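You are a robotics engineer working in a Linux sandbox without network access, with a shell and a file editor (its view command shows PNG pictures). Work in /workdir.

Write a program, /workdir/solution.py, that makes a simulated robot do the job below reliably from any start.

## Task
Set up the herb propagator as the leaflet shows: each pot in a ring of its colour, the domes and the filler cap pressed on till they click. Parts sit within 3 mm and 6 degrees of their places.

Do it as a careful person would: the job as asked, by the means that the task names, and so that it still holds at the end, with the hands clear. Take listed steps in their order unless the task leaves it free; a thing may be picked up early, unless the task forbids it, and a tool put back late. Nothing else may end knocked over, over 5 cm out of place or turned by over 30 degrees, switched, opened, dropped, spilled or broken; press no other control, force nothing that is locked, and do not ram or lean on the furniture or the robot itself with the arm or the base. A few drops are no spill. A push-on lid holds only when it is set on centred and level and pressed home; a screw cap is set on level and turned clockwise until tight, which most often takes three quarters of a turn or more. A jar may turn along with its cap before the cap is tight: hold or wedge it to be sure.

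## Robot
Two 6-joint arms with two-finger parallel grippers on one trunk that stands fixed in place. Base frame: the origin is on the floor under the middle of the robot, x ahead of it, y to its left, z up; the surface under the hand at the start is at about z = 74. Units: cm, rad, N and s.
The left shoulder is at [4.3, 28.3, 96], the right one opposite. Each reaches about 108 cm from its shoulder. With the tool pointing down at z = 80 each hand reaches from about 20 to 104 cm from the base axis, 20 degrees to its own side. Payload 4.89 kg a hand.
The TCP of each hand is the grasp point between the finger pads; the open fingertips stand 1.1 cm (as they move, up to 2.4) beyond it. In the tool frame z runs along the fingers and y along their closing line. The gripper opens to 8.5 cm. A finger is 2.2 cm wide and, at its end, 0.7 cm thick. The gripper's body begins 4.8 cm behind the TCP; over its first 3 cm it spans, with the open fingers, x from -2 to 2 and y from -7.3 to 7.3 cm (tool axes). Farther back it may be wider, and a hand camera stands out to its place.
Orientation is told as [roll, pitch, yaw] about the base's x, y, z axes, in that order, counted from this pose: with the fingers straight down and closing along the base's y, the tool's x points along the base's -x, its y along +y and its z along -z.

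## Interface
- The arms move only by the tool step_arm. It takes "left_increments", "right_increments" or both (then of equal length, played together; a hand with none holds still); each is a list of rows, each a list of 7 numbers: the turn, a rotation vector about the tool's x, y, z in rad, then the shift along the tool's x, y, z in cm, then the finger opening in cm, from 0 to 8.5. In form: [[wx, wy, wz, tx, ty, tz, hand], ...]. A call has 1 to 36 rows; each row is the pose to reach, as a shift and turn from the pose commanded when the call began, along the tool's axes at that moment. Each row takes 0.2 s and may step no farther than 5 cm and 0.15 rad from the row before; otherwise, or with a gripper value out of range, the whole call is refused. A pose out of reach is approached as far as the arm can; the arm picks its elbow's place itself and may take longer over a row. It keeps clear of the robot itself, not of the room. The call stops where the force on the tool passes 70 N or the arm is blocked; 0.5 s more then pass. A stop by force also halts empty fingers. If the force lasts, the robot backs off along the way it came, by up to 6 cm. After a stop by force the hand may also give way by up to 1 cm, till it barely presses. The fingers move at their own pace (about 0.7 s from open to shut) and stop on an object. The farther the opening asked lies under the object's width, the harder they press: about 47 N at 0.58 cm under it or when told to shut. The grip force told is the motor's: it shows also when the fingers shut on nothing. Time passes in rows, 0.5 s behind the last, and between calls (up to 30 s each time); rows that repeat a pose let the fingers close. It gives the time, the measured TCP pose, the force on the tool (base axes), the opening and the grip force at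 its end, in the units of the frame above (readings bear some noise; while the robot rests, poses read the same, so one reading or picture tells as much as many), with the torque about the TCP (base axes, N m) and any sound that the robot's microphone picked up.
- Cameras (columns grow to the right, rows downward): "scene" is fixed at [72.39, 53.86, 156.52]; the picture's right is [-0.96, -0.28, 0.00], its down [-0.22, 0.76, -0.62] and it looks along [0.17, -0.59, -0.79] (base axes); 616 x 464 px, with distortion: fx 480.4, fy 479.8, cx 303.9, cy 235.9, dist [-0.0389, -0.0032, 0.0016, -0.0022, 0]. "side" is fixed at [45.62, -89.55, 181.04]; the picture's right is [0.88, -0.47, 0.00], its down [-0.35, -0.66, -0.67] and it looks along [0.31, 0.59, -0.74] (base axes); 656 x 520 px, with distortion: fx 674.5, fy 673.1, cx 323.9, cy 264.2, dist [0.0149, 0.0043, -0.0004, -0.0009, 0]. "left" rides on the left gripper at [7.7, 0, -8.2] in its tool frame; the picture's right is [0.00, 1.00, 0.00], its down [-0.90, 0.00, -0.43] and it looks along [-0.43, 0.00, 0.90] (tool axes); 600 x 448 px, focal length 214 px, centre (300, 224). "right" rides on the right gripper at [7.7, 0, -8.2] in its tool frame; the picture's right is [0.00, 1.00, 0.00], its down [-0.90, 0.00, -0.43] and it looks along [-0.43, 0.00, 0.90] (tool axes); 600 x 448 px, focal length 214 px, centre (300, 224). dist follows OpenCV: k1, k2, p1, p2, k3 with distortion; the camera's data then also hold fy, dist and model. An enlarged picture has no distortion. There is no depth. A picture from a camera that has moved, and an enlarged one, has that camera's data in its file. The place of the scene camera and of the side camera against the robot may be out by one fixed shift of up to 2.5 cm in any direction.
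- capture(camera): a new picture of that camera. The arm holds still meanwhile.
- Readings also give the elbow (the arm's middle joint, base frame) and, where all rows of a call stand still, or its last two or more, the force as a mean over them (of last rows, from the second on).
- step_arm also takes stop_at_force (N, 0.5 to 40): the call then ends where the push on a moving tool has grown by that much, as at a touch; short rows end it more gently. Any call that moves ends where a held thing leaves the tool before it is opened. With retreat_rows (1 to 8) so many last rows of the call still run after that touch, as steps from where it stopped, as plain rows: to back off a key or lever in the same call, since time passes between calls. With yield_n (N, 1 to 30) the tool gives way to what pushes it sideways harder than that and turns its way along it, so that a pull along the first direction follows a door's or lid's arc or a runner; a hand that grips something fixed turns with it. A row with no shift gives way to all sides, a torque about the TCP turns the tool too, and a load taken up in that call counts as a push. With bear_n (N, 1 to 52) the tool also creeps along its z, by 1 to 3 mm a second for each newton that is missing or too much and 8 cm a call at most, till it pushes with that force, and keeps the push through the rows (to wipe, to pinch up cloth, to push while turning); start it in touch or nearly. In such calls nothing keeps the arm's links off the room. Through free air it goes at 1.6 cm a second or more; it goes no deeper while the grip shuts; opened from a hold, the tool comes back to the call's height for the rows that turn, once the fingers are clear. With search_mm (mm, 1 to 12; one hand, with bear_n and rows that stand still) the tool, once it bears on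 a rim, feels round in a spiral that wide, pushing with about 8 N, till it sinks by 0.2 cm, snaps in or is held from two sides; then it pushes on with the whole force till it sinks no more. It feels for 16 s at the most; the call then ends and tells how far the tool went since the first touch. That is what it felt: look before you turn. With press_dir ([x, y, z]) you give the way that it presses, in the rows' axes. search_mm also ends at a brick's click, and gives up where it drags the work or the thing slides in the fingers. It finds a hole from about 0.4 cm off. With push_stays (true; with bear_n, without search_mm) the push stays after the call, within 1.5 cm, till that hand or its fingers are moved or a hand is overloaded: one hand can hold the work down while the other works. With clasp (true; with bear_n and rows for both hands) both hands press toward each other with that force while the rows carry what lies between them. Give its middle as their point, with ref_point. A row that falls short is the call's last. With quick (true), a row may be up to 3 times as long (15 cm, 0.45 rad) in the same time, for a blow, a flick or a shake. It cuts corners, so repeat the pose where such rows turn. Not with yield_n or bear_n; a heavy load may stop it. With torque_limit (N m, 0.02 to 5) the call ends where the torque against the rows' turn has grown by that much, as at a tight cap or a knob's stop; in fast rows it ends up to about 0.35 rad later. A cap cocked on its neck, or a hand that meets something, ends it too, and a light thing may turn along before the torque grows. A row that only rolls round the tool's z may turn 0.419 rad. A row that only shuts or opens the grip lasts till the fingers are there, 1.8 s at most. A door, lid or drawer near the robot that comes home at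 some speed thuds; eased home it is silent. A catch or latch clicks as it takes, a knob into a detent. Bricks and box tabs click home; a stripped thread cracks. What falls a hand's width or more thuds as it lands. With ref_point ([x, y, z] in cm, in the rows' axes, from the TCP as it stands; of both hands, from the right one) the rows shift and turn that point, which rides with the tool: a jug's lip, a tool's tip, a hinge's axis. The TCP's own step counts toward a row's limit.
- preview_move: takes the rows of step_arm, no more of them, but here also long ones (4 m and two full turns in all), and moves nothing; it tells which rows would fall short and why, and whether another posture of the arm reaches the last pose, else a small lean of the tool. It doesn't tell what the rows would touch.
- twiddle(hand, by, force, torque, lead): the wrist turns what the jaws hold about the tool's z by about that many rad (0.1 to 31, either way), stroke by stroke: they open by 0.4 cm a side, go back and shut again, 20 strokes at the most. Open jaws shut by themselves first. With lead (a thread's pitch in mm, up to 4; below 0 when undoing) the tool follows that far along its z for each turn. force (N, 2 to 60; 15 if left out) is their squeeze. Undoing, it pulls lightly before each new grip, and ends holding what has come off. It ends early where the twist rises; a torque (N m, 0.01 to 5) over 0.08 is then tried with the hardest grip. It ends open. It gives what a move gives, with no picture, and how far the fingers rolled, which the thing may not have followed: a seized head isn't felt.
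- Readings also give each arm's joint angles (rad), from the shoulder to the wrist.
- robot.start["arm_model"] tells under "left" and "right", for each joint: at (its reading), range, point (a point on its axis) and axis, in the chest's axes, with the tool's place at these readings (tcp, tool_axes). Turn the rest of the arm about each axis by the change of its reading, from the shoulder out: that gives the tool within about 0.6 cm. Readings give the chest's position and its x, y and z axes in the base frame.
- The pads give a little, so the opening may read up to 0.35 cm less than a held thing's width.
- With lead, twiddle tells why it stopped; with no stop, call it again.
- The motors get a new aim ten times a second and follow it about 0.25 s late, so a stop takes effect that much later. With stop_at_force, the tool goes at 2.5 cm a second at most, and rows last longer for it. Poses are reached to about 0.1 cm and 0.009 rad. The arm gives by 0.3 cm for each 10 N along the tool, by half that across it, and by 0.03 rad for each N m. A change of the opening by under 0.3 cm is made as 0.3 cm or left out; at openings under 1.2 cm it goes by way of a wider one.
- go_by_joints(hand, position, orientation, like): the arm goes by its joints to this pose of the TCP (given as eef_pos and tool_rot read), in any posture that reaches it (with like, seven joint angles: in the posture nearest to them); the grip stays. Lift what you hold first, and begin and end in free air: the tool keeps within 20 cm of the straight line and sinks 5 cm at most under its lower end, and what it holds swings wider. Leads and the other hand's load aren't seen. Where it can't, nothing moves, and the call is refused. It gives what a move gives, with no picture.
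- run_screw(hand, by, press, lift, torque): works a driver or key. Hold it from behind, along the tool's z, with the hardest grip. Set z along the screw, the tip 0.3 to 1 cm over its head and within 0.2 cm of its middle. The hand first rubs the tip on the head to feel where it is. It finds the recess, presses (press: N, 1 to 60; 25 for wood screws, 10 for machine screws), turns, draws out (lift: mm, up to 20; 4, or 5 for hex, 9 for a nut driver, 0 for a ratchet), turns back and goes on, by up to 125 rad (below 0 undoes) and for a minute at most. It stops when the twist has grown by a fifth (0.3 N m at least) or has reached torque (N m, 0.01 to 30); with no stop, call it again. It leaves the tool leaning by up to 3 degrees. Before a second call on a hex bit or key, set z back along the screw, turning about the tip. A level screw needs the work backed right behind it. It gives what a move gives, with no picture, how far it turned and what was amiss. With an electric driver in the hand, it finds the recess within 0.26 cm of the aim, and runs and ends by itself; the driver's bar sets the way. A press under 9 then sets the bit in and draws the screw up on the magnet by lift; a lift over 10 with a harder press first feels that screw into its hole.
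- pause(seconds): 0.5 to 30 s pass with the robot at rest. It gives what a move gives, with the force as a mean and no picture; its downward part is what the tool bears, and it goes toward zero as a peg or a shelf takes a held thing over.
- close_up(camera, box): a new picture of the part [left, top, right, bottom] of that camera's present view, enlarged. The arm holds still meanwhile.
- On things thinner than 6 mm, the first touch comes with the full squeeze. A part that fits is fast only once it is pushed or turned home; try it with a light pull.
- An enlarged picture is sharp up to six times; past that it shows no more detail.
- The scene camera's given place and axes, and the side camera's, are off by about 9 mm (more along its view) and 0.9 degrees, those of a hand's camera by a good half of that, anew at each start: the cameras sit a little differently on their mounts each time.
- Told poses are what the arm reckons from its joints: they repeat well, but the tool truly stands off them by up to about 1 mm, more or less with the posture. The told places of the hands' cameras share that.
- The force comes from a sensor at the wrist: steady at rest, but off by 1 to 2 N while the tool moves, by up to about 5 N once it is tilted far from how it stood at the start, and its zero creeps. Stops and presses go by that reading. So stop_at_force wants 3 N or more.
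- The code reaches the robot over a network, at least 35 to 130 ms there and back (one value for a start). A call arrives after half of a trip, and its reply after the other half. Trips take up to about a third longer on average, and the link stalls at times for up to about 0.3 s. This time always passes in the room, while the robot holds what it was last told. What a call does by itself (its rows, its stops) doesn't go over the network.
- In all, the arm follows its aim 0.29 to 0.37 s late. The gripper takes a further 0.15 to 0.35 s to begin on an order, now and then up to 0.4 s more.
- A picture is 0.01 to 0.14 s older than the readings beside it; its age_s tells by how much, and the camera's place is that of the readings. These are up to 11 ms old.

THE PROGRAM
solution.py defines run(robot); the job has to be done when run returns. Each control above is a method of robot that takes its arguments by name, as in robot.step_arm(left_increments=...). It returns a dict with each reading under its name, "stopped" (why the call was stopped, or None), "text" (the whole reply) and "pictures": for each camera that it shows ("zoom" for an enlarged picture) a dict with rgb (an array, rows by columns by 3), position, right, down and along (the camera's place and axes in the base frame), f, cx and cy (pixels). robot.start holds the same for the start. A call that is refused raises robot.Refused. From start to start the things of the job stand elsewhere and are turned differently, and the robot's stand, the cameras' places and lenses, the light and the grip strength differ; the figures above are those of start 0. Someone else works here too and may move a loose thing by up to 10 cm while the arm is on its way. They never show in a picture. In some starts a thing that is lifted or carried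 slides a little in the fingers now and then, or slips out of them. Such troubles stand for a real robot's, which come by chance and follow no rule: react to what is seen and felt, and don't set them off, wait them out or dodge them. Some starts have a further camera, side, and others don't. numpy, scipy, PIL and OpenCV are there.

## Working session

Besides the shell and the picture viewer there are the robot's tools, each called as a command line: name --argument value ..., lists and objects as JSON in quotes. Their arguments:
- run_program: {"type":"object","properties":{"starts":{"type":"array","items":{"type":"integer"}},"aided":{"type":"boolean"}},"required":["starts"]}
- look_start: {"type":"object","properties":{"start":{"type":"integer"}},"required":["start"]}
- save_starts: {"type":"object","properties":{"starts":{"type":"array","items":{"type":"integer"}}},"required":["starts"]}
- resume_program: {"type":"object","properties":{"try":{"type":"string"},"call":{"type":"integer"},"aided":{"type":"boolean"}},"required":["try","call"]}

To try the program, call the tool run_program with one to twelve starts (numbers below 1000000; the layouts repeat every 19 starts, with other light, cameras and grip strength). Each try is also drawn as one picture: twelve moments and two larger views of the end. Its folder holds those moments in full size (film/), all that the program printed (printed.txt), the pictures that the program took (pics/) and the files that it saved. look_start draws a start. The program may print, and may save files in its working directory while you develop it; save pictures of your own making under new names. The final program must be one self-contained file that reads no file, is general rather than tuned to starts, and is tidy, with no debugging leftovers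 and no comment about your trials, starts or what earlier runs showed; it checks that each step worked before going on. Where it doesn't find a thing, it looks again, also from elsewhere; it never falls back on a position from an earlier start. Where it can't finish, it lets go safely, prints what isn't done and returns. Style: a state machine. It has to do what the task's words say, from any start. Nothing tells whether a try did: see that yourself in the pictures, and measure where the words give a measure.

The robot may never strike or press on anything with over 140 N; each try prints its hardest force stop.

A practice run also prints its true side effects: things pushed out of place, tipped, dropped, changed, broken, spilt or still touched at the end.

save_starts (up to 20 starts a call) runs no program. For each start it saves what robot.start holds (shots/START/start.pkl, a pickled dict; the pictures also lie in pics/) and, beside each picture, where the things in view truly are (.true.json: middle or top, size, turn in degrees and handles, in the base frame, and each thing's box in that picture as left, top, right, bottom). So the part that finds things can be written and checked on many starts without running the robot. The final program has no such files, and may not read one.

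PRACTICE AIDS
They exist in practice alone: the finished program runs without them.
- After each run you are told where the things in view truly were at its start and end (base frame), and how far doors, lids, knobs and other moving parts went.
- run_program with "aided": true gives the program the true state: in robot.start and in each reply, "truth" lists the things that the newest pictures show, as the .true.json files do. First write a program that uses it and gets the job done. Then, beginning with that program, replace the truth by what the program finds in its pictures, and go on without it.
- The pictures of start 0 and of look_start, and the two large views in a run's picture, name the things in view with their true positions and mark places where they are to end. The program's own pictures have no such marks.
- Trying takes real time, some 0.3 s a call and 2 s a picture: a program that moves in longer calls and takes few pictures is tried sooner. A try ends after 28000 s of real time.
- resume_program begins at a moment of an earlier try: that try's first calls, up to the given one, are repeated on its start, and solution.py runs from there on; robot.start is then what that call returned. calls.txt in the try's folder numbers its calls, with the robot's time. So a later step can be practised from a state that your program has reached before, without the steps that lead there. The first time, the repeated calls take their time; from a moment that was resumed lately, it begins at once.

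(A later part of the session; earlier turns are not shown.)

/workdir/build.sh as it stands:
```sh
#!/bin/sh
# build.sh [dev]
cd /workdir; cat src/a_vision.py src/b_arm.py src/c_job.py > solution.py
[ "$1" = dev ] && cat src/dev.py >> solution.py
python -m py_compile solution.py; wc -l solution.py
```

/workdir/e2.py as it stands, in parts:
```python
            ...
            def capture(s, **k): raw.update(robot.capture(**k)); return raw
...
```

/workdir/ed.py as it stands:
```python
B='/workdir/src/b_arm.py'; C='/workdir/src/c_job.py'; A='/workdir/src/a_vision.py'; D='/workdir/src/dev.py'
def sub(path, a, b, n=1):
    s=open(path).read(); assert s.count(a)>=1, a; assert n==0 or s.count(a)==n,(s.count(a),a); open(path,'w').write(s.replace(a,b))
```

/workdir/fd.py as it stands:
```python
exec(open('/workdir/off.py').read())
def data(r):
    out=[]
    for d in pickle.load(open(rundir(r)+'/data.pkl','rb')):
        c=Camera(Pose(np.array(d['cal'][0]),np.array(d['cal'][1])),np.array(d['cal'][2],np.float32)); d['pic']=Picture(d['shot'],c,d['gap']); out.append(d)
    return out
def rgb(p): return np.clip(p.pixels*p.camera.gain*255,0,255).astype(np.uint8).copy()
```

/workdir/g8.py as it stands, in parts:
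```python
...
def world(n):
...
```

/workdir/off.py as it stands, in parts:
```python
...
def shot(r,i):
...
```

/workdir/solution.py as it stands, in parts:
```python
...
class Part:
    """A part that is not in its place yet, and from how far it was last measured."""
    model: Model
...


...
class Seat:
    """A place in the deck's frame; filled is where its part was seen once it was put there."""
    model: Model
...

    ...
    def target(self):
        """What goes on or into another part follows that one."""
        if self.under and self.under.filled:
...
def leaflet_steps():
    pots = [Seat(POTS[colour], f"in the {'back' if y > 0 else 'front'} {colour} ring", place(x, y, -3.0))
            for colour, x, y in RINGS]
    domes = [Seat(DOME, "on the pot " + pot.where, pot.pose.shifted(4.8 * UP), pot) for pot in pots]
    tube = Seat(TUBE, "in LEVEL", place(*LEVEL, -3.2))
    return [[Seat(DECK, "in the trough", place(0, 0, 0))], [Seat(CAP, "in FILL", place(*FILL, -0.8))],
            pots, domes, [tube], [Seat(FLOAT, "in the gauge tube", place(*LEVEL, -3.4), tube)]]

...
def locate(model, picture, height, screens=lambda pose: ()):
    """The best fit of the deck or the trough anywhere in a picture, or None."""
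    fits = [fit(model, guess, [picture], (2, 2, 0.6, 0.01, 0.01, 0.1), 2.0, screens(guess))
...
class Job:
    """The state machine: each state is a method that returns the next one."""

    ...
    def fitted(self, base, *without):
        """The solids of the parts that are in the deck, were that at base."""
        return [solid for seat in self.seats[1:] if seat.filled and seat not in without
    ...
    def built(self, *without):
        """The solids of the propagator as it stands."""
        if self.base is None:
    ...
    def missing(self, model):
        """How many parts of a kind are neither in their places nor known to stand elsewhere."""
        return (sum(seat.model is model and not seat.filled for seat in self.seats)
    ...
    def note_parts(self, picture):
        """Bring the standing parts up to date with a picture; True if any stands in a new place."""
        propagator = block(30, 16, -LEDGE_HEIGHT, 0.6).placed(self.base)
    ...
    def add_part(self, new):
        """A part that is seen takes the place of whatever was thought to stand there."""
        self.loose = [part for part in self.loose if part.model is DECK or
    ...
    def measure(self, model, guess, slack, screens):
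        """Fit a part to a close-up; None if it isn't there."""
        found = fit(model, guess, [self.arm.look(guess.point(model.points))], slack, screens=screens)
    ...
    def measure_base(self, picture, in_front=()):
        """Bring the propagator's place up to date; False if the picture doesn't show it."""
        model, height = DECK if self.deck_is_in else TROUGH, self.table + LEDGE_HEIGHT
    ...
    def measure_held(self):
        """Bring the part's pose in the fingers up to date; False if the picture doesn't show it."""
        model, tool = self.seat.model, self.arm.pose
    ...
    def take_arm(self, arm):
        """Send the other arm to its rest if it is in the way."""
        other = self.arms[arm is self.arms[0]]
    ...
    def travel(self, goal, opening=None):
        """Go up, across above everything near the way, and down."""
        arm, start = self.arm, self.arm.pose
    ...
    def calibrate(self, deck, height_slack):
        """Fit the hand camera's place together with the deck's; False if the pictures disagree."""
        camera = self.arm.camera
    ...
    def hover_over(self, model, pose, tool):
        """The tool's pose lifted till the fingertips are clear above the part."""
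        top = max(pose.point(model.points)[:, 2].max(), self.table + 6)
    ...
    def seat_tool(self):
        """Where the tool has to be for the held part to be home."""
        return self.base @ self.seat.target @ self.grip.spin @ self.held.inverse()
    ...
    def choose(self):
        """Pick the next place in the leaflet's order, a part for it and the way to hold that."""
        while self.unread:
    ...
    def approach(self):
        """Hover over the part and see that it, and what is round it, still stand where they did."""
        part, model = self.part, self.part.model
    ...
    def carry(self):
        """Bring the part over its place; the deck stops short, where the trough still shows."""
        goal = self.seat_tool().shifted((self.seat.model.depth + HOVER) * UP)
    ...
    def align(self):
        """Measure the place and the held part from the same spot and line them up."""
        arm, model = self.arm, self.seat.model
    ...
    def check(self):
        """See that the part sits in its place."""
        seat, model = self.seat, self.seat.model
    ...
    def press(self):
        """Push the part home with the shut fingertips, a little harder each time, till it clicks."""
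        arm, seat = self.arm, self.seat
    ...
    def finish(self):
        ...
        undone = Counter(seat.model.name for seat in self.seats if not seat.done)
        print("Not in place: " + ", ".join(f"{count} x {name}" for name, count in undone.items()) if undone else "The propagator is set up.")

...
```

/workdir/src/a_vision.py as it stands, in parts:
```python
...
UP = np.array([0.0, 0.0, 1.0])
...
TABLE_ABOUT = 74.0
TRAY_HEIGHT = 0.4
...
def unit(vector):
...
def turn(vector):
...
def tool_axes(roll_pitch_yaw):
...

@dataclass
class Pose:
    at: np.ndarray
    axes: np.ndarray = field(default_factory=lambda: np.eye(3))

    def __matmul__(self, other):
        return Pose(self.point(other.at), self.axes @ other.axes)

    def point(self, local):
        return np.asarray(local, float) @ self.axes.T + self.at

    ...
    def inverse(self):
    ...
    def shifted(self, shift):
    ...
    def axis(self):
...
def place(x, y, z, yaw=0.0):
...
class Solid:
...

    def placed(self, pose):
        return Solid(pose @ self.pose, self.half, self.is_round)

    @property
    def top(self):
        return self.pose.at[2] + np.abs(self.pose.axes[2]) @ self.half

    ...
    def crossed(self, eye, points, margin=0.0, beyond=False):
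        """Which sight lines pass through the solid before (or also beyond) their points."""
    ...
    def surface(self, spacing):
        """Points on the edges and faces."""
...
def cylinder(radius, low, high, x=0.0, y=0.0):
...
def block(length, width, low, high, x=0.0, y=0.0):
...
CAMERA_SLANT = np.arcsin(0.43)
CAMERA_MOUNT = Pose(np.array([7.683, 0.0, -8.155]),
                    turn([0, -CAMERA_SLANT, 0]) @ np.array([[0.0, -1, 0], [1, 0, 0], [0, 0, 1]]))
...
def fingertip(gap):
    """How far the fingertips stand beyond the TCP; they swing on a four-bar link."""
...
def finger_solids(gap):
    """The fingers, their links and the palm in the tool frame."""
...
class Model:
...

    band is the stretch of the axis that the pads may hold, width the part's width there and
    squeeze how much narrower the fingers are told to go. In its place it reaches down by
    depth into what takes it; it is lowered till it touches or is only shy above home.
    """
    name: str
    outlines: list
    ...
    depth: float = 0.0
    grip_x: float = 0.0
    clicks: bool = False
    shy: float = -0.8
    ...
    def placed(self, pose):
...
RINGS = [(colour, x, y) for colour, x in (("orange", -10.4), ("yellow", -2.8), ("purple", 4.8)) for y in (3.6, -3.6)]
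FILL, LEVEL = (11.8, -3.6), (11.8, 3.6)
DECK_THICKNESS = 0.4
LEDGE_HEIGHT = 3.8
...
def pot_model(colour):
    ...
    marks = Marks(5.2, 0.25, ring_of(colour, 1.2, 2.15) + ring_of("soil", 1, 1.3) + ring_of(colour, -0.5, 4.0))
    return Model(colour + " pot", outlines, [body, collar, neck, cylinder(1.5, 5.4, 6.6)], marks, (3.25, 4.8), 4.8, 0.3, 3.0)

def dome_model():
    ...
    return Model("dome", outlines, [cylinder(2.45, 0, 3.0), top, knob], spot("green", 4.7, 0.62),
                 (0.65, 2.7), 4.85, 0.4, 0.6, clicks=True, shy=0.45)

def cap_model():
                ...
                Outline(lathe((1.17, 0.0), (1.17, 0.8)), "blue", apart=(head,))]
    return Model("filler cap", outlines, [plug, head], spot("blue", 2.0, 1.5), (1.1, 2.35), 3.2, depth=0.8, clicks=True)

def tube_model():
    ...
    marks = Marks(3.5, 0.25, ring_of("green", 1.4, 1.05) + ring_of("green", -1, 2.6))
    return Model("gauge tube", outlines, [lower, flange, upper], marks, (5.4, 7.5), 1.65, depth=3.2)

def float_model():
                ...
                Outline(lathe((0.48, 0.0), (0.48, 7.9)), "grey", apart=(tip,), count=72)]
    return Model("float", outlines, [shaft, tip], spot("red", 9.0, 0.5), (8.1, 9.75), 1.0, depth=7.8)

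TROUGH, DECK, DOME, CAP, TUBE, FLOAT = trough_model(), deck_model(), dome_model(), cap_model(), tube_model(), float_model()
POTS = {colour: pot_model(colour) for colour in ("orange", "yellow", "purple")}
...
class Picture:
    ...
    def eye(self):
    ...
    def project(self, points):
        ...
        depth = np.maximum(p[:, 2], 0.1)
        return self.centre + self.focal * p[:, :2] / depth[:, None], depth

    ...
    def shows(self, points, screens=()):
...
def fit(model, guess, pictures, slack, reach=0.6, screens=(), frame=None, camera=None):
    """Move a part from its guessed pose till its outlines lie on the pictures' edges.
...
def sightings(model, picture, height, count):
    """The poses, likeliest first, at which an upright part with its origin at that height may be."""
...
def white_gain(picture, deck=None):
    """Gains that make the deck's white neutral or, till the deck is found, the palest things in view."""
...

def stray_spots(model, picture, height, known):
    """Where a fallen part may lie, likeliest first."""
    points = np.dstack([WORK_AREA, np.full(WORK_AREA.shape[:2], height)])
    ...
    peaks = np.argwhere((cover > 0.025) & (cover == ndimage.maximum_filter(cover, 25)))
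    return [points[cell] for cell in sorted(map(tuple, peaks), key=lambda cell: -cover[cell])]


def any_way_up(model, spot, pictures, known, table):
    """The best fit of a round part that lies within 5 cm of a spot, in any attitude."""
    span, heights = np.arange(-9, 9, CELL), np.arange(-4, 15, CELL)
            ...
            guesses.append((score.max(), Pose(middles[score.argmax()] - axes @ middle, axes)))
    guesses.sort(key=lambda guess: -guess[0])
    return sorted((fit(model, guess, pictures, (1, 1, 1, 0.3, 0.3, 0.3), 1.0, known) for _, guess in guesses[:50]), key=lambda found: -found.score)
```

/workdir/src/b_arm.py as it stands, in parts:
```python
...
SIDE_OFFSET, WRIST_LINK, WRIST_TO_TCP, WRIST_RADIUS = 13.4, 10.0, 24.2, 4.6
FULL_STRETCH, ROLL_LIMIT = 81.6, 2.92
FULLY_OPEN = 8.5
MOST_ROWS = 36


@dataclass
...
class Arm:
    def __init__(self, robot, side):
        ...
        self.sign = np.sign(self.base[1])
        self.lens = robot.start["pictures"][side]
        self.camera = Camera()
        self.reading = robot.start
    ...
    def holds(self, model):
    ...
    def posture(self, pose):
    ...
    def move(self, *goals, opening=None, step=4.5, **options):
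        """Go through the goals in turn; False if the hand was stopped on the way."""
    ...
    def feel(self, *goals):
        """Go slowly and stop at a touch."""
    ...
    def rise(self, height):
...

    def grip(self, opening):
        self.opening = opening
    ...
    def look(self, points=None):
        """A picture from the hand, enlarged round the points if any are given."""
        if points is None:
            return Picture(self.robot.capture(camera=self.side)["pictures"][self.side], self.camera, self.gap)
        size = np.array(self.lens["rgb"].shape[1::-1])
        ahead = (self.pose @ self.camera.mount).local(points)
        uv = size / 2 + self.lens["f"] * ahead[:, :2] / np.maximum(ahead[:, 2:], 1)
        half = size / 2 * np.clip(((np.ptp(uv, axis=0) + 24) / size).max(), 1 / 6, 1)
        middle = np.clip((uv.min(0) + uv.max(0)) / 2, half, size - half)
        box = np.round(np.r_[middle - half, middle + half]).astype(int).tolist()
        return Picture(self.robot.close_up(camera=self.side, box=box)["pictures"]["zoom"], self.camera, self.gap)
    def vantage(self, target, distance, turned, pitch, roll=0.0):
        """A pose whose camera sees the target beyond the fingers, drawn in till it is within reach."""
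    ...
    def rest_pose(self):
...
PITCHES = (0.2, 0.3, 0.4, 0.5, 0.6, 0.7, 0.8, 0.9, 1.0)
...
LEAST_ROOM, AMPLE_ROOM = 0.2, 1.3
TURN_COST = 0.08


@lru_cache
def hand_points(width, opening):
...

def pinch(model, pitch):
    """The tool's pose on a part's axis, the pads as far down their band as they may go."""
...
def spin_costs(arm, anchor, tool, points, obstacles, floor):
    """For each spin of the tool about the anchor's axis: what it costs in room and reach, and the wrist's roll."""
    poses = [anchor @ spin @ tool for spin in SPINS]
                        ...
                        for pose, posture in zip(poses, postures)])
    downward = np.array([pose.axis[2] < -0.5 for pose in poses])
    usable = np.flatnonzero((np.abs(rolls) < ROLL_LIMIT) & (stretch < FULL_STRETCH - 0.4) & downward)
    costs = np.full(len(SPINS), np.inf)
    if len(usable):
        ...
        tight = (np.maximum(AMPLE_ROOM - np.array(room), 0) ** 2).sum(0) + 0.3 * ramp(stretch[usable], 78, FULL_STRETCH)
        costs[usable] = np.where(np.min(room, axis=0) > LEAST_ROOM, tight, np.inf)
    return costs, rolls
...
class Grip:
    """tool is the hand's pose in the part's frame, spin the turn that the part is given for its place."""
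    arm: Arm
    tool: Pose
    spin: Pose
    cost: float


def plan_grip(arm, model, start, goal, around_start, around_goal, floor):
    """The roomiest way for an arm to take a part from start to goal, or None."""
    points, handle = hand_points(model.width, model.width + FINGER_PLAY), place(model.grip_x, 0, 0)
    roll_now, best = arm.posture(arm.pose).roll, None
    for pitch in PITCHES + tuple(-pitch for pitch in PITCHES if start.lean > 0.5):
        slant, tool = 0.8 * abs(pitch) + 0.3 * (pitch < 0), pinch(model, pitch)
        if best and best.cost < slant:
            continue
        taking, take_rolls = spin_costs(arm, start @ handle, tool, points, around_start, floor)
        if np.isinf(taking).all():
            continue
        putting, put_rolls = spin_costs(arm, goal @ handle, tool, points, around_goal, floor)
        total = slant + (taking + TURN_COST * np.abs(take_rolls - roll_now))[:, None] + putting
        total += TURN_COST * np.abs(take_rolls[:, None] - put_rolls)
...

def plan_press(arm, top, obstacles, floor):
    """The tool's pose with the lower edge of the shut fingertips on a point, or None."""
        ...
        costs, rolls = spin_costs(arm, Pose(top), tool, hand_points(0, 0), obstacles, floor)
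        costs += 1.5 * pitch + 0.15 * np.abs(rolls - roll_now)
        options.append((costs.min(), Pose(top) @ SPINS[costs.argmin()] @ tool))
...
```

View /workdir/v/a.png

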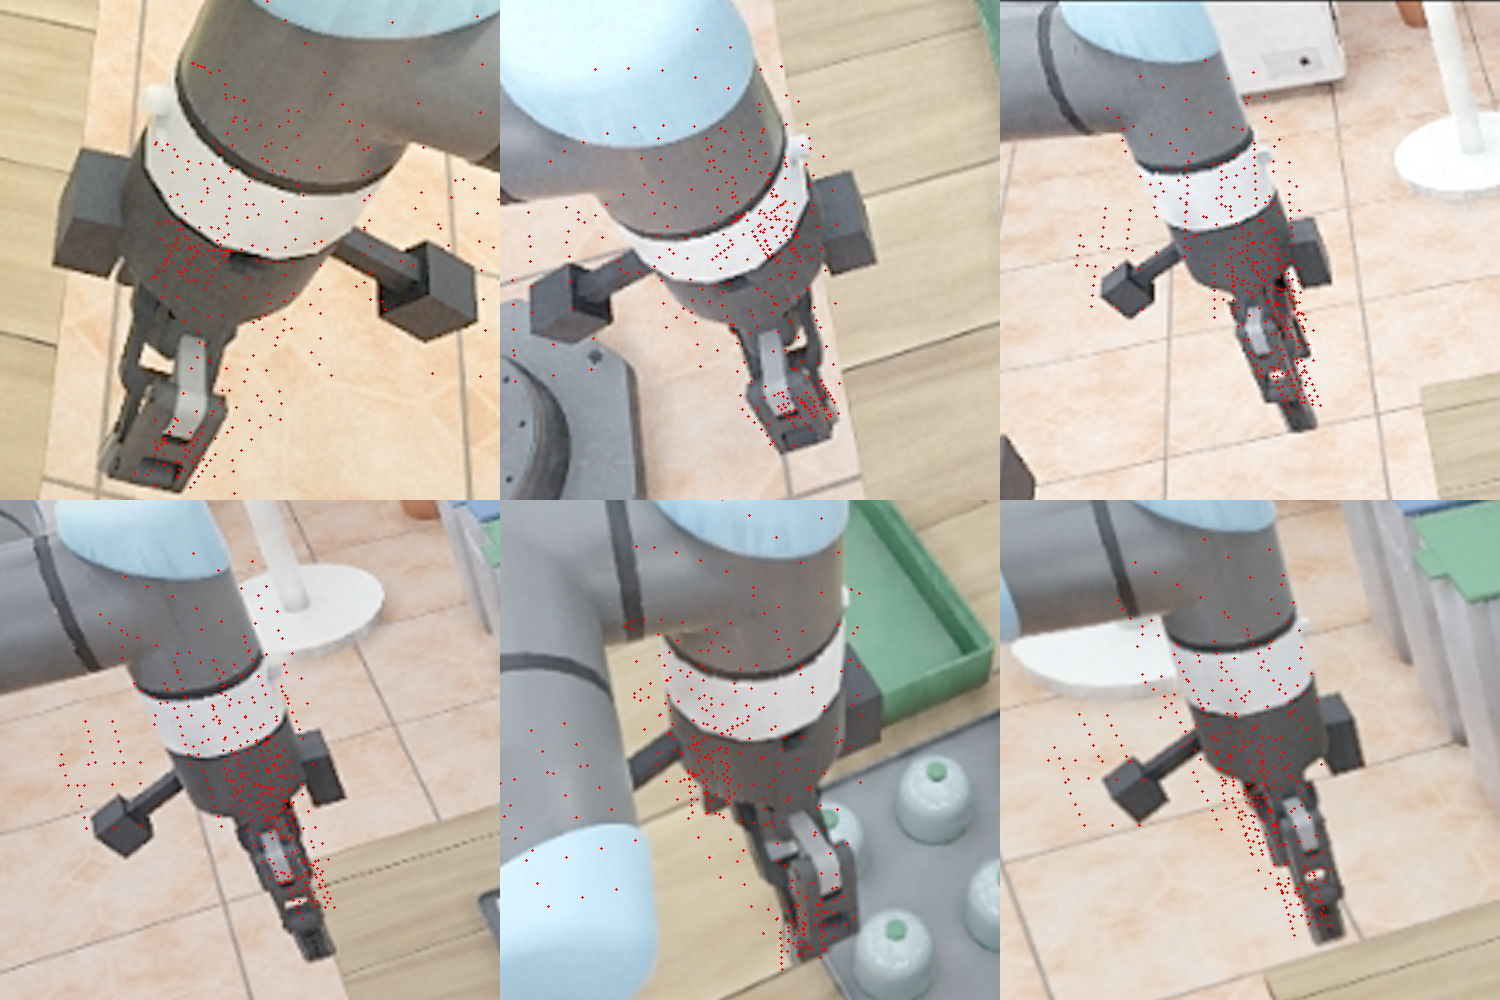

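```bash
cd /workdir && cat > /tmp/p4.py <<'E'
from ed import *
# ---- vision
sub(A,"""    band is the stretch of the axis that the pads may hold, width the part's width there and
    squeeze how much narrower the fingers are told to go. In its place it reaches down by
    depth into what takes it; it is lowered till it touches or is only shy above home.
""","""    band is the stretch of the axis that the pads may hold, width the part's width there and
    squeeze how much narrower the fingers are told to go; a fallen part is taken by its waist.
    In its place it reaches down by depth into what takes it; it is lowered till it touches or
    is only shy above home.
""")
sub(A,"    grip_x: float = 0.0\n","    waist: float = None\n    grip_x: float = 0.0\n")
sub(A,"(3.25, 4.8), 4.8, 0.3, 3.0)","(3.25, 4.8), 4.8, 0.3, 3.0, 3.9)")
sub(A,"4.85, 0.4, 0.6, clicks=True","4.85, 0.4, 0.6, 1.5, clicks=True")
sub(A,"3.2, depth=0.8, clicks=True)","3.2,\n                 depth=0.8, waist=1.5, clicks=True)")
sub(A,"1.65, depth=3.2)","1.65, depth=3.2, waist=1.6)")
sub(A,"1.0, depth=7.8)","1.0, depth=7.8, waist=4.5)")
sub(A,"""    def placed(self, pose):
        return [solid.placed(pose) for solid in self.solids]
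""","""    def placed(self, pose):
        return [solid.placed(pose) for solid in self.solids]

    def middle(self, pose):
        return pose.point([0, 0, self.height / 2])
""")
sub(A,'''def stray_spots(model, picture, height, known):
    """Where a fallen part may lie, likeliest first."""''','''def stray_spots(model, picture, height, known):
    """Where a fallen part may lie, each with the share of the view there that has its colour."""''')
sub(A,"return [points[cell] for cell in sorted(map(tuple, peaks), key=lambda cell: -cover[cell])]","return [(cover[cell], points[cell]) for cell in map(tuple, peaks)]")
sub(A,'''def any_way_up(model, spot, pictures, known, table):
    """The best fit of a round part that lies within 5 cm of a spot, in any attitude."""''','''def any_way_up(model, spot, pictures, known, table):
    """The poses, likeliest first, in which a round part may lie within 5 cm of a spot."""''')
sub(A,"""    guesses.sort(key=lambda guess: -guess[0])
    return sorted((fit(model, guess, pictures, (1, 1, 1, 0.3, 0.3, 0.3), 1.0, known) for _, guess in guesses[:50]), key=lambda found: -found.score)
""","""    return [pose for _, pose in sorted(guesses, key=lambda guess: -guess[0])]
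""")
# ---- arm
sub(B,'''        if points is None:
            return Picture(self.robot.capture(camera=self.side)["pictures"][self.side], self.camera, self.gap)
        size = np.array(self.lens["rgb"].shape[1::-1])
''','''        if points is None:
            return Picture(self.robot.capture(camera=self.side)["pictures"][self.side], self.camera, self.gap)
        size = self.picture_size
''')
sub(B,'''        middle = np.clip((uv.min(0) + uv.max(0)) / 2, half, size - half)
        box =''','''        return self.close_up(np.clip((uv.min(0) + uv.max(0)) / 2, half, size - half), half)

    def tiles(self):
        """The view beyond the fingers, in pieces that show twice the detail."""
        size = self.picture_size
        return [self.close_up(size * [x, y], size / 4) for x in (0.26, 0.74) for y in (0.26, 0.6)]

    def close_up(self, middle, half):
        box =''')
sub(B,'''        self.lens = robot.start["pictures"][side]
''','''        shot = robot.start["pictures"][side]
        self.focal, self.picture_size = shot["f"], np.array(shot["rgb"].shape[1::-1])
''')
sub(B,'self.lens["f"] *','self.focal *')
sub(B,'''    def grip(self, opening):''','''    def draw_back(self):
        return self.move(self.pose.shifted(-STAND_OFF * self.pose.axis), step=2.5)

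    def grip(self, opening):''')
sub(B,"MOST_ROWS = 36\n","MOST_ROWS = 36\nSTAND_OFF = 7.0\n")
s=open(B).read(); i=s.index("@lru_cache"); j=s.index("def pinch")
s=s[:i]+'''def hand_solids(width, opening):
    """The hand as it closes from an opening on a part's width."""
    fingers = [solid.placed(place(0, 0, fingertip(width) - fingertip(opening))) for solid in finger_solids(opening)]
    camera = block(4.0, 4.0, -3.6, 0.6).placed(Pose(CAMERA_MOUNT.at, turn([0, -CAMERA_SLANT, 0])))
    return fingers + [camera, block(2.4, 3.6, -13.2, -8.6, x=-4.8), cylinder(WRIST_RADIUS, -20, -12)]


@lru_cache
def hand_points(width, opening):
    return np.vstack([solid.surface(0.55 if solid.half.min() < 0.5 else 1.2) for solid in hand_solids(width, opening)])


'''+s[j:]
open(B,'w').write(s)
sub(B,"""    downward = np.array([pose.axis[2] < -0.5 for pose in poses])
    usable = np.flatnonzero((np.abs(rolls) < ROLL_LIMIT) & (stretch < FULL_STRETCH - 0.4) & downward)
""","""    slant = np.array([np.pi - pose.lean for pose in poses])
    level = np.array([abs(pose.axes[2, 1]) < 0.2 for pose in poses])
    usable = np.flatnonzero((np.abs(rolls) < ROLL_LIMIT) & (stretch < FULL_STRETCH - 0.4) & (slant < 1.05) & level)
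""")
sub(B,"> LEAST_ROOM, tight, np.inf)","> LEAST_ROOM, tight + SLANT_COST * slant[usable], np.inf)")
sub(B,"TURN_COST = 0.08","TURN_COST, SLANT_COST = 0.08, 0.4")
sub(B,"what it costs in room and reach,","what it costs in room, reach and slant,")
sub(B,"costs += 1.5 * pitch +","costs += 1.1 * pitch +")
sub(B,'''    """tool is the hand's pose in the part's frame, spin the turn that the part is given for its place."""
    arm: Arm
    tool: Pose
    spin: Pose
    cost: float
''','''    """tool is the hand's pose in the part's frame, spin the turn that the part is given for its place.

    With next_grip, the part is brought to the meeting pose and handed to the other arm.
    """
    arm: Arm
    tool: Pose
    spin: Pose
    cost: float
    next_grip: "Grip" = None
    meeting: Pose = None
''')
sub(B,'''def plan_grip(arm, model, start, goal, around_start, around_goal, floor):
    """The roomiest way for an arm to take a part from start to goal, or None."""''','''@dataclass
class Site:
    """A part's pose with what is round it and under it."""
    pose: Pose
    obstacles: list
    floor: float


def plan_grip(arm, model, start, goal):
    """The roomiest way for an arm to take a part from one site to another, or None."""''')
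sub(B,'''PITCHES if start.lean > 0.5):
        slant, tool = 0.8 * abs(pitch) + 0.3 * (pitch < 0), pinch(model, pitch)
        if best and best.cost < slant:
            continue
        taking, take_rolls = spin_costs(arm, start @ handle, tool, points, around_start, floor)''','''PITCHES if start.pose.lean > 0.5):
        if best and best.cost < SLANT_COST * (abs(pitch) + abs(start.pose.lean - abs(pitch))):
            continue
        tool = pinch(model, pitch)
        taking, take_rolls = spin_costs(arm, start.pose @ handle, tool, points, start.obstacles, start.floor)''')
sub(B,"spin_costs(arm, goal @ handle, tool, points, around_goal, floor)\n        total = slant + (","spin_costs(arm, goal.pose @ handle, tool, points, goal.obstacles, goal.floor)\n        total = 0.3 * (pitch < 0) + (")
sub(B,'''def plan_press(''','''def waist_grips(arm, model, start):
    """The ways in which an arm can lift a fallen part by its waist, roomiest first."""
    points, grips = hand_points(model.width, model.width + FINGER_PLAY), []
    for pitch in np.outer(np.arange(1.2, 3.0, 0.2), [1, -1]).ravel():
        axes = tool_axes([0, pitch, 0])
        tool = Pose(model.waist * UP + (min(0.9, 0.35 * model.width) - fingertip(model.width)) * axes[:, 2], axes)
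        costs = spin_costs(arm, start.pose, tool, points, start.obstacles, start.floor)[0] + 0.6 * abs(pitch)
        if np.isfinite(costs.min()):
            grips.append(Grip(arm, SPINS[costs.argmin()] @ tool, SPINS[0], costs.min()))
    return sorted(grips, key=lambda grip: grip.cost)


def meeting_pose(giver, giving, taking, point):
    """The part's pose at which two tools reach down to it in a V, each from its own side."""
    down, across = unit(giving.axis + taking.axis), unit(giving.axis - taking.axis)
    axes = np.diag([giver.sign, -giver.sign, -1]) @ np.array([np.cross(across, down), across, down])
    return Pose(point - axes @ taking.at, axes)


def plan_hand_over(giver, taker, model, start, goal, point):
    """A way for one arm to lift a fallen part and for the other to take it over at a point, or None."""
    opening = model.width + FINGER_PLAY
    points = hand_points(model.width, opening)
    front = points[points[:, 2] > -12]
    for grip in waist_grips(giver, model, start)[:4]:
        hand = [solid.placed(grip.tool) for solid in hand_solids(model.width, opening)]
        options = []
        for pitch in PITCHES[:7]:
            tool = pinch(model, pitch)
            putting = spin_costs(taker, goal.pose, tool, points, goal.obstacles, goal.floor)[0]
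            for spin in SPINS[::2] if np.isfinite(putting.min()) else ():
                taking = spin @ tool
                between = np.arccos(taking.axis @ grip.tool.axis)
                if not 1.0 < between < 2.6:
                    continue
                meeting = meeting_pose(giver, grip.tool, taking, point)
                roll = max(abs(giver.posture(meeting @ grip.tool).roll), abs(taker.posture(meeting @ taking).roll))
                parting = [0 * UP] + [way * k for way in (grip.tool.axis, -taking.axis) for k in (1.5, 3.0)]
                cloud = np.vstack([taking.point(front) + shift for shift in parting])
                room = min(solid.distance(cloud).min() for solid in hand)
                if room > 0.5 and roll < ROLL_LIMIT - 0.3:
                    cost = grip.cost + putting.min() + 2 * max(AMPLE_ROOM - room, 0) ** 2 + 0.3 * between
                    second = Grip(taker, taking, SPINS[putting.argmin()] @ spin.inverse(), cost)
                    options.append(Grip(giver, grip.tool, grip.spin, cost, second, meeting))
        if options:
            return min(options, key=lambda option: option.cost)
    return None


def plan_press(''')
E
PYTHONPATH=. python /tmp/p4.py
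cat > src/c_job.py <<'E'


# ---------------------------------------------------------------- the job

HOVER = 2.0
ARM_STIFFNESS = np.array([40.0, 40.0, 16.0])
PRESS_FORCES = (18, 30, 42, 53)
MOST_TRIES, MOST_SEARCHES = 10, 4
GOOD_FIT, SURE_FIT, POOR_FIT = 0.5, 0.6, 0.35
UPRIGHT = (1.0, 1.0, 0.25, 0.003, 0.003, 0.001)
STANDING = (1.0, 1.0, 0.01, 0.003, 0.003, 0.001)
FALLEN = (1.0, 1.0, 0.25, 0.05, 0.05, 0.05)
ANY_WAY = (1.0, 1.0, 1.0, 0.3, 0.3, 0.3)
SEARCH_SPOTS = ((82, 30), (98, 35), (80, 5), (78, 52), (102, 12), (102, 55), (66, 25))
CALIBRATION_VIEWS = ((-2.8, 0.7), (-2.8, 0.0), (-1.6, 0.1, 0.35), (-0.3, -0.3), (1.4, 0.1, -0.35))
THREE_SIDES = ((-1.5, 0.2, 0.4), (-2.7, 0.0), (-2.7, 0.75))


@dataclass(eq=False)
class Part:
    """A part that is not in its place yet, and from how far it was last measured."""
    model: Model
    pose: Pose
    seen_from: float = 0.0

    @property
    def middle(self):
        return self.model.middle(self.pose)

    @property
    def solids(self):
        return self.model.placed(self.pose)

    @property
    def slack(self):
        return FALLEN if self.pose.lean > 0.1 or self.model is DECK else UPRIGHT


@dataclass(eq=False)
class Seat:
    """A place in the deck's frame; filled is where its part was seen once it was put there."""
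    model: Model
    where: str
    pose: Pose
    under: "Seat" = None
    filled: Pose = None
    clicked: bool = False
    tries: int = 0

    @property
    def done(self):
        return self.filled is not None and (self.clicked or not self.model.clicks)

    @property
    def workable(self):
        return not self.done and self.tries < MOST_TRIES and (self.under is None or self.under.done)

    @property
    def target(self):
        """What goes on or into another part follows that one."""
        if self.under and self.under.filled:
            return self.pose.shifted((self.under.filled.at - self.under.pose.at) * [1, 1, 0])
        return self.pose

    def takes(self, pose):
        """Whether a part at that pose sits in this place."""
        return flat_distance(pose.at, self.target.at) < 0.35 and abs(pose.at[2] - self.pose.at[2]) < 0.5 and pose.lean < 0.08


def leaflet_steps():
    deck = Seat(DECK, "in the trough", place(0, 0, 0))
    pots = [Seat(POTS[colour], f"in the {'back' if y > 0 else 'front'} {colour} ring", place(x, y, -3.0), deck)
            for colour, x, y in RINGS]
    domes = [Seat(DOME, "on the pot " + pot.where, pot.pose.shifted(4.8 * UP), pot) for pot in pots]
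    tube = Seat(TUBE, "in LEVEL", place(*LEVEL, -3.2), deck)
    return [[deck], [Seat(CAP, "in FILL", place(*FILL, -0.8), deck)],
            pots, domes, [tube], [Seat(FLOAT, "in the gauge tube", place(*LEVEL, -3.4), tube)]]


def flat_distance(a, b):
    return np.linalg.norm((a - b)[..., :2], axis=-1)


def locate(model, picture, height, screens=lambda pose: ()):
    """The best fit of the deck or the trough anywhere in a picture, or None."""
    fits = [fit(model, guess, [picture], (2, 2, 0.6, 0.01, 0.01, 0.1), 2.0, screens(guess))
            for guess in sightings(model, picture, height, 8)]
    return max((found for found in fits if found.score > GOOD_FIT), key=lambda found: found.score, default=None)


class Job:
    """The state machine: each state is a method that returns the next one."""

    def __init__(self, robot):
        self.arms = [Arm(robot, "left"), Arm(robot, "right")]
        self.arm = self.arms[0]
        self.steps = leaflet_steps()
        self.seats = sum(self.steps, [])
        self.table = TABLE_ABOUT
        self.base = None
        self.loose, self.unread = [], []
        self.clues, self.dead_ends, self.lost_at = [], [], []
        self.seat = self.part = self.grip = self.held = None
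        self.searches = self.misses = 0
        self.inspected = False

    def run(self):
        state = self.find_deck
        while state:
            state = state()

    # ------------------------------------------------------------ what is where

    @property
    def deck_is_in(self):
        return self.seats[0].done

    @property
    def floor(self):
        return self.table + TRAY_HEIGHT

    @property
    def present_step(self):
        """The places that are next in the leaflet's order."""
        return next(filter(None, ([seat for seat in step if seat.workable] for step in self.steps)), [])

    @property
    def wanted(self):
        """The kinds of part that the present step needs and that have yet to be found."""
        return [model for model in dict.fromkeys(seat.model for seat in self.present_step) if self.missing(model) > 0]

    def fitted(self, base, *without):
        """The solids of the parts that are in the deck, were that at base."""
        return [solid for seat in self.seats[1:] if seat.filled and seat not in without
                for solid in seat.model.placed(base @ seat.filled)]

    def built(self, *without):
        """The solids of the propagator as it stands."""
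        if self.base is None:
            return []
        return TROUGH.placed(self.base) + DECK.placed(self.base) * self.deck_is_in + self.fitted(self.base, *without)

    def standing(self, *without):
        return [solid for part in self.loose if part not in without for solid in part.solids]

    def obstacles(self, *without):
        return self.built(*without) + self.standing(*without)

    def look_alikes(self, holes):
        """The known solids whose colours a fallen part's could be taken for."""
        inside = [cylinder(2.9, -0.1, 0, x, y) for _, x, y in RINGS] + [cylinder(1.3, -0.1, 0, *spot) for spot in (FILL, LEVEL)]
        if not self.deck_is_in:
            inside = []
        return (TROUGH.placed(self.base) + self.fitted(self.base) + self.standing()
                + [solid.placed(self.base) for solid in inside * holes])

    def missing(self, model):
        """How many parts of a kind are neither in their places nor known to stand elsewhere."""
        return (sum(seat.model is model and not seat.filled for seat in self.seats)
                - sum(part.model is model for part in self.loose))

    def note_parts(self, picture):
        """Bring the standing parts up to date with a picture; True if any stands in a new place."""
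        propagator = block(30, 16, -LEDGE_HEIGHT, 0.6).placed(self.base)
        screens, changed = self.built() + [propagator], False
        fallen = self.standing(*(part for part in self.loose if part.slack is UPRIGHT or part.model is DECK))
        for model in dict.fromkeys(seat.model for seat in self.seats[1:] if not seat.filled):
            look_alikes = fallen + ([] if model in (CAP, FLOAT) else screens)
            if model in POTS.values():
                look_alikes += [block(30, 16, -1, 0.5).placed(part.pose) for part in self.loose if part.model is DECK]
            for guess in sightings(model, picture, self.table + 0.3, 30):
                distance = np.linalg.norm(guess.at - picture.eye.at)
                known = self.known(model, guess, 0.9)
                if known and known.seen_from < 1.3 * distance or distance > 55:
                    continue
                mark = guess.point([[0, 0, model.marks.height]])
                if not picture.shows(mark, screens)[0] or any(solid.crossed(picture.eye.at, mark, beyond=True)[0] for solid in look_alikes):
                    continue
                found = fit(model, guess, [picture], STANDING, screens=screens)
                known = self.known(model, found.pose, 2.0)
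                if found.score < (GOOD_FIT if known else SURE_FIT) or known and known.seen_from < 1.3 * distance and self.known(model, found.pose, 0.9):
                    continue
                changed |= not self.known(model, found.pose, 0.6)
                if known:
                    known.pose, known.seen_from = found.pose, distance
                else:
                    self.add_part(Part(model, found.pose, distance))
        return changed

    def known(self, model, pose, within):
        return next((part for part in self.loose if part.model is model and flat_distance(part.pose.at, pose.at) < within), None)

    def add_part(self, new):
        """A part that is seen takes the place of whatever was thought to stand there."""
        self.loose = [part for part in self.loose if (part.model is DECK) != (new.model is DECK) or
                      flat_distance(part.middle, new.middle) > 0.3 * (part.model.width + new.model.width)] + [new]

    def doubt(self, part):
        """Forget where a part is, till that place has been examined."""
        self.loose = [other for other in self.loose if other is not part]
        self.clues.append((part.model, part.middle))

    def measure(self, model, guess, slack, screens):
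        """Fit a part to a close-up; None if it isn't there."""
        found = fit(model, guess, [self.arm.look(guess.point(model.points))], slack, screens=screens)
        return found.pose if found.score > GOOD_FIT else None

    def measure_base(self, picture, in_front=()):
        """Bring the propagator's place up to date; False if the picture doesn't show it."""
        model, height = DECK if self.deck_is_in else TROUGH, self.table + LEDGE_HEIGHT

        def screens(base):
            return [solid for solid in (*in_front, *self.standing(), *self.fitted(base)) if solid.top > height + 0.7]

        found = fit(model, place(*self.base.at[:2], height, self.base.yaw), [picture],
                    (1, 1, 0.1, 0.004, 0.004, 0.05), 0.8, screens(self.base))
        if found.score < GOOD_FIT:
            found = locate(model, picture, height, screens)
        if found:
            self.base = found.pose
        return bool(found)

    def measure_held(self):
        """Bring the part's pose in the fingers up to date; False if the picture doesn't show it."""
        model, tool = self.seat.model, self.arm.pose
        picture = self.arm.look((tool @ self.held).point(model.points))
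        slack = (0.4, 0.1, 0.4, 0.01, 0.03, 0.01) if model is not DECK else (0.5, 0.3, 0.5, 0.1, 0.1, 0.1)
        found = fit(model, picture.tool @ self.held, [picture], slack, frame=tool.axes)
        if found.score < SURE_FIT:
            pads = place(0, 0, fingertip(model.width) - 0.7)
            guesses = [pads @ Pose(slide * self.held.axis, turn([0, swing, 0])) @ pads.inverse() @ self.held
                       for swing in (-0.4, -0.2, 0, 0.2, 0.4) for slide in (0, -0.7)]
            fits = [fit(model, picture.tool @ guess, [picture], slack, 1.0, frame=tool.axes) for guess in guesses]
            found = max([found, *fits], key=lambda found: found.score)
        if found.score > GOOD_FIT:
            self.held = picture.tool.inverse() @ found.pose
        return found.score > GOOD_FIT

    def free_spot(self):
        """A clear place on the table between the arms, in front of the propagator."""
        spots = np.array([[self.base.at[0] - 15, y, self.table] for y in (0, 7, -7, 14, -14)])
        room = np.min([solid.distance(spots + 3 * UP) for solid in self.obstacles()], axis=0)
        return spots[np.minimum(room, 5).argmax()]

    # ------------------------------------------------------------ getting about

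    def other(self, arm):
        return self.arms[arm is self.arms[0]]

    def take_arm(self, arm):
        """Send the other arm to its rest if it is in the way."""
        self.arm = self.other(arm)
        if np.linalg.norm(self.arm.pose.at - self.arm.rest_pose().at) > 2:
            self.travel(self.arm.rest_pose())
        self.arm = arm

    def take_arm_for(self, spot):
        self.take_arm(min((arm for arm in self.arms if arm.camera.calibrated),
                          key=lambda arm: flat_distance(spot, arm.base) - 8 * (arm is self.arm)))

    def travel(self, goal, opening=None):
        """Go up, across above everything near the way, and down."""
        arm, start = self.arm, self.arm.pose
        points = hand_points(arm.gap // 1, arm.gap // 1)
        if self.held:
            points = np.vstack([points, self.held.point(self.seat.model.points)])
        way = np.linspace(start.at, goal.at, 30)
        span = 18 if self.held and self.seat.model is DECK else 10
        tops = [solid.top for solid in self.obstacles() if flat_distance(way, solid.pose.at).min() < span + solid.half[0]]
        height = max(tops + [self.table + 7]) + HOVER
        up, over = (pose.shifted(max(height - pose.point(points)[:, 2].min(), 0) * UP) for pose in (start, goal))
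        if up.at[2] > start.at[2] + 0.3 and not arm.move(up, step=2.5):
            return False
        return arm.move(*([over] if over.at[2] > goal.at[2] + 0.3 else []), goal, opening=opening)

    def view(self, target, distance=30.0, turned=-2.7, pitch=0.4, roll=0.0, enlarge=None):
        self.travel(self.arm.vantage(target, distance, turned, pitch, roll), FULLY_OPEN)
        return self.arm.look(enlarge)

    def search_views(self, arms):
        for x, y in SEARCH_SPOTS:
            for arm in arms:
                self.take_arm(arm)
                yield self.view(np.array([x, y * arm.sign, self.table]), 32.0)

    def hunting_views(self):
        """Views from where a part was lost, then from all over the table."""
        for spot in self.lost_at:
            self.take_arm_for(spot)
            yield self.view(spot)
        yield from self.search_views([arm for arm in (self.arm, self.other(self.arm)) if arm.camera.calibrated])

    def calibrate(self, deck):
        """Fit the hand camera's place together with the deck's; False if the pictures disagree."""
        camera = self.arm.camera
        pictures = [self.view(deck.at, 25.0, *angles) for angles in CALIBRATION_VIEWS]
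        found = fit(DECK, deck, pictures, (2, 2, 0.1, 0.01, 0.01, 0.1), 2.0, camera=camera)
        camera.calibrated = found.score > 0.85
        if not camera.calibrated:
            camera.mount = CAMERA_MOUNT
            return False
        camera.gain = np.mean([white_gain(picture, found.pose) for picture in pictures], axis=0)
        if self.deck_is_in:
            self.base = found.pose
        else:
            self.loose, self.table = [Part(DECK, found.pose)], found.pose.at[2] - DECK_THICKNESS - TRAY_HEIGHT
        self.unread += pictures
        return True

    def hover_over(self, model, pose, tool):
        """The tool's pose lifted till the fingertips are clear above the part."""
        top = max(pose.point(model.points)[:, 2].max(), self.table + 6)
        return tool.shifted((top + HOVER - tool.point(hand_points(model.width, model.width))[:, 2].min()) * UP)

    def let_go(self):
        arm, model = self.arm, self.seat.model
        self.part, self.held = Part(model, arm.pose @ self.held), None
        arm.grip(model.width + FINGER_PLAY)
        arm.rise(self.hover_over(model, self.part.pose, arm.pose).at[2] - arm.pose.at[2])

    def take_hold(self, pose):
        """Shut the fingers on the part at that pose; its pose in them, or None if they missed it."""
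        arm, model = self.arm, self.seat.model
        arm.grip(model.width - model.squeeze)
        if not arm.holds(model):
            arm.grip(model.width + FINGER_PLAY)
            return None
        held = arm.pose.inverse() @ pose
        return held.shifted([0, -held.point([model.grip_x, 0, model.band[0]])[1], 0])

    def seat_tool(self):
        """Where the tool has to be for the held part to be home."""
        return self.base @ self.seat.target @ self.grip.spin @ self.held.inverse()

    # ------------------------------------------------------------ planning

    def sites(self, part, seat):
        lowest = part.pose.point(part.model.points)[:, 2].min()
        start = Site(part.pose, self.obstacles(), min(self.floor, lowest - 0.15) if part.pose.lean > 0.5 else self.floor)
        goal = (self.base @ seat.target).shifted(0.6 * UP * (seat.model in POTS.values()))
        return start, Site(goal, [] if seat.model is DECK else self.obstacles(part, seat.under), self.floor)

    def plan(self, part, seat):
        """The best way to bring a part to a place, by one hand or else by both; None if there is none."""
        arms, (start, goal) = [arm for arm in self.arms if arm.camera.calibrated], self.sites(part, seat)
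        grips = [grip for arm in arms if (grip := plan_grip(arm, part.model, start, goal))]
        if part.pose.lean > 0.5 and len(arms) == 2 and not any(grip.cost < 3 for grip in grips):
            point = self.free_spot() + 19 * UP
            grips += [grip for arm in arms if (grip := plan_hand_over(arm, self.other(arm), part.model, start, goal, point))]
        return min(grips, key=lambda grip: grip.cost + 0.15 * (grip.arm is not self.arm) + bool(grip.next_grip), default=None)

    # ------------------------------------------------------------ states: finding things

    def find_deck(self):
        for picture in self.search_views(self.arms):
            self.arm.camera.gain = white_gain(picture)
            found = locate(DECK, picture, self.floor + DECK_THICKNESS)
            if found:
                self.arm.camera.gain = white_gain(picture, found.pose)
                if self.calibrate(place(*found.pose.at[:2], self.floor + DECK_THICKNESS, found.pose.yaw)):
                    return self.find_trough
        return self.finish

    def find_trough(self):
        height = self.table + LEDGE_HEIGHT
        for y in (0, 25, -25):
            found = locate(TROUGH, self.view(np.array([82, y, self.table]), 32.0), height, lambda pose: self.standing())
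            if found:
                guess = place(*found.pose.at[:2], height, found.pose.yaw)
                pictures = [self.view(guess.at, 22.0, *angles, enlarge=guess.point(TROUGH.points))
                            for angles in ((-2.8, 0.25), (-2.3, 0.3))]
                found = fit(TROUGH, guess, pictures, (1, 1, 0.01, 0.0003, 0.0003, 0.05), 1.0, self.standing())
                if found.score > SURE_FIT:
                    self.base = found.pose
                    return self.choose
        return self.finish

    def calibrate_other(self):
        self.take_arm(next(arm for arm in self.arms if not arm.camera.calibrated))
        for distance in (28.0, 36.0, 32.0):
            picture = self.view(self.base.at, distance)
            self.arm.camera.gain = white_gain(picture)
            found = fit(DECK, self.base, [picture], (2, 2, 0.6, 0.01, 0.01, 0.1), 2.0)
            if found.score < GOOD_FIT:
                found = locate(DECK, picture, self.base.at[2])
            if found:
                self.arm.camera.gain = white_gain(picture, found.pose)
                if self.calibrate(place(*found.pose.at[:2], self.base.at[2], found.pose.yaw)):
                    return self.choose
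        return self.finish

    def choose(self):
        """Pick the next place in the leaflet's order, a part for it and the way to hold that."""
        while self.unread:
            self.note_parts(self.unread.pop(0))
        self.clues = [(model, spot) for model, spot in self.clues if self.missing(model) > 0]
        if self.clues:
            return self.examine
        seats = self.present_step
        if not seats:
            return self.finish if self.inspected or not self.deck_is_in else self.inspect
        if self.deck_is_in and not all(arm.camera.calibrated for arm in self.arms):
            return self.calibrate_other
        self.seat = next((seat for seat in seats if seat.filled), None)
        if self.seat:
            return self.press
        if self.wanted and not self.searches:
            return self.search
        for part in sorted(self.loose, key=lambda part: min(flat_distance(part.pose.at, arm.base) for arm in self.arms)):
            nearest = min(self.arms, key=lambda arm: flat_distance(part.pose.at, arm.base))
            for seat in sorted(seats, key=lambda seat: -flat_distance(self.base.point(seat.pose.at), nearest.base)):
                if seat.model is part.model and (grip := self.plan(part, seat)):
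                    self.part, self.seat, self.grip = part, seat, grip
                    return self.approach
        if self.searches < MOST_SEARCHES:
            for part in [part for part in self.loose if any(seat.model is part.model for seat in seats)]:
                self.doubt(part)
            return self.hunt
        for seat in seats:
            seat.tries = MOST_TRIES
        self.searches = 0
        return self.choose

    def search(self):
        """Look over the table till every part of the present step is seen standing."""
        self.searches += 1
        for picture in self.search_views([arm for arm in (self.arm, self.other(self.arm)) if arm.camera.calibrated]):
            self.note_parts(picture)
            if not self.wanted:
                return self.choose
        return self.hunt

    def hunt(self):
        """Look for a missing part's colour where nothing is known to be, and for parts that were knocked."""
        self.searches += 1
        for picture in self.hunting_views() if not self.clues else ():
            if flat_distance(picture.eye.at, self.base.at) < 20:
                self.measure_base(picture)
            tiles = self.arm.tiles()
            for part in list(self.loose):
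                if any(flat_distance(part.middle, spot) < 18 for spot in self.lost_at):
                    found = fit(part.model, part.pose, tiles, STANDING, screens=self.obstacles(part))
                    if found.seen.sum() > 30 and (found.score < GOOD_FIT or flat_distance(found.pose.at, part.pose.at) > 0.7):
                        self.doubt(part)
            for model in self.wanted:
                spots = [spot for tile in tiles for spot in stray_spots(model, tile, self.table + 2.5, self.look_alikes(True))]
                new = [spot for _, spot in sorted(spots, key=lambda spot: -spot[0])
                       if not any(flat_distance(spot, old) < 4 for old in self.dead_ends)]
                self.clues[:0] = [(model, spot) for spot in new[:4]]
            if self.clues:
                break
        self.lost_at = []
        return self.choose

    def examine(self):
        """Look at a spot from three sides to find how a part lies there, if one does."""
        model, spot = self.clues.pop(0)
        if any(flat_distance(spot, old) < 2 for old in self.dead_ends):
            return self.choose
        self.take_arm_for(spot)
        around = None if model is DECK else spot + 7 * np.vstack([np.eye(3), -np.eye(3)])
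        pictures = [self.view(spot, 22.0 if model is not DECK else 30.0, *angles, enlarge=around) for angles in THREE_SIDES]
        if self.deck_is_in and flat_distance(spot, self.base.at) < 17:
            self.measure_base(self.arm.look())
        if model is DECK:
            guesses = [guess for height in (1, 4, 7) for guess in sightings(DECK, pictures[1], self.table + height, 3)]
        else:
            guesses = any_way_up(model, spot, pictures, self.look_alikes(False), self.table)[:60]
        screens = self.obstacles(*(seat.under for seat in self.seats if seat.model is model))
        fits = sorted((fit(model, guess, pictures, ANY_WAY, 1.5, screens) for guess in guesses), key=lambda found: -found.score)
        fits = [fit(model, found.pose, pictures, ANY_WAY, 1.0, screens) for found in fits[:5]]
        found = max(fits, key=lambda found: found.score, default=None)
        if found is None or found.score < 0.45:
            self.dead_ends.append(spot)
        elif not self.note_seated(model, found.pose):
            self.add_part(Part(model, found.pose))
        return self.choose

    def note_seated(self, model, pose):
        """Mark the place as filled in which a part sits, if it sits in one."""
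        local = self.base.inverse() @ pose
        for seat in self.seats[1:]:
            if seat.model is model and not seat.filled and seat.under.filled and seat.takes(local):
                seat.filled, self.searches, self.dead_ends = local, 0, []
                return True
        return False

    # ------------------------------------------------------------ states: moving a part

    def approach(self):
        """Hover over the part and see that it, and what is round it, still stand where they did."""
        part, model = self.part, self.part.model
        self.take_arm(self.grip.arm)
        if not self.travel(self.hover_over(model, part.pose, part.pose @ self.grip.tool), model.width + FINGER_PLAY):
            self.seat.tries += 1
            self.travel(self.arm.rest_pose())
            return self.choose
        if self.note_parts(self.arm.look()):
            return self.choose
        pose = self.measure(model, part.pose, part.slack, self.obstacles(part))
        if pose is None:
            self.seat.tries += 1
            self.doubt(part)
            return self.choose
        part.pose = pose
        return self.grasp

    def grasp(self):
        arm, part, model = self.arm, self.part, self.part.model
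        self.seat.tries += 1
        goal = part.pose @ self.grip.tool
        hover = self.hover_over(model, part.pose, goal)
        arm.feel(hover.shifted(-HOVER / 2 * UP), goal)
        pose = self.measure(model, part.pose, np.multiply(part.slack, 0.55), self.obstacles(part))
        if pose and flat_distance(pose.at, part.pose.at) < 0.6 and arm.pose.at[2] < goal.at[2] + 0.4:
            part.pose, goal = pose, pose @ self.grip.tool
            if flat_distance(goal.at, arm.pose.at) > 0.2:
                arm.feel(goal)
            self.held = self.take_hold(part.pose)
            if self.held:
                self.loose.remove(part)
                self.misses, self.inspected, self.seat.clicked = 0, False, False
                return self.hand_over if self.grip.next_grip else self.carry
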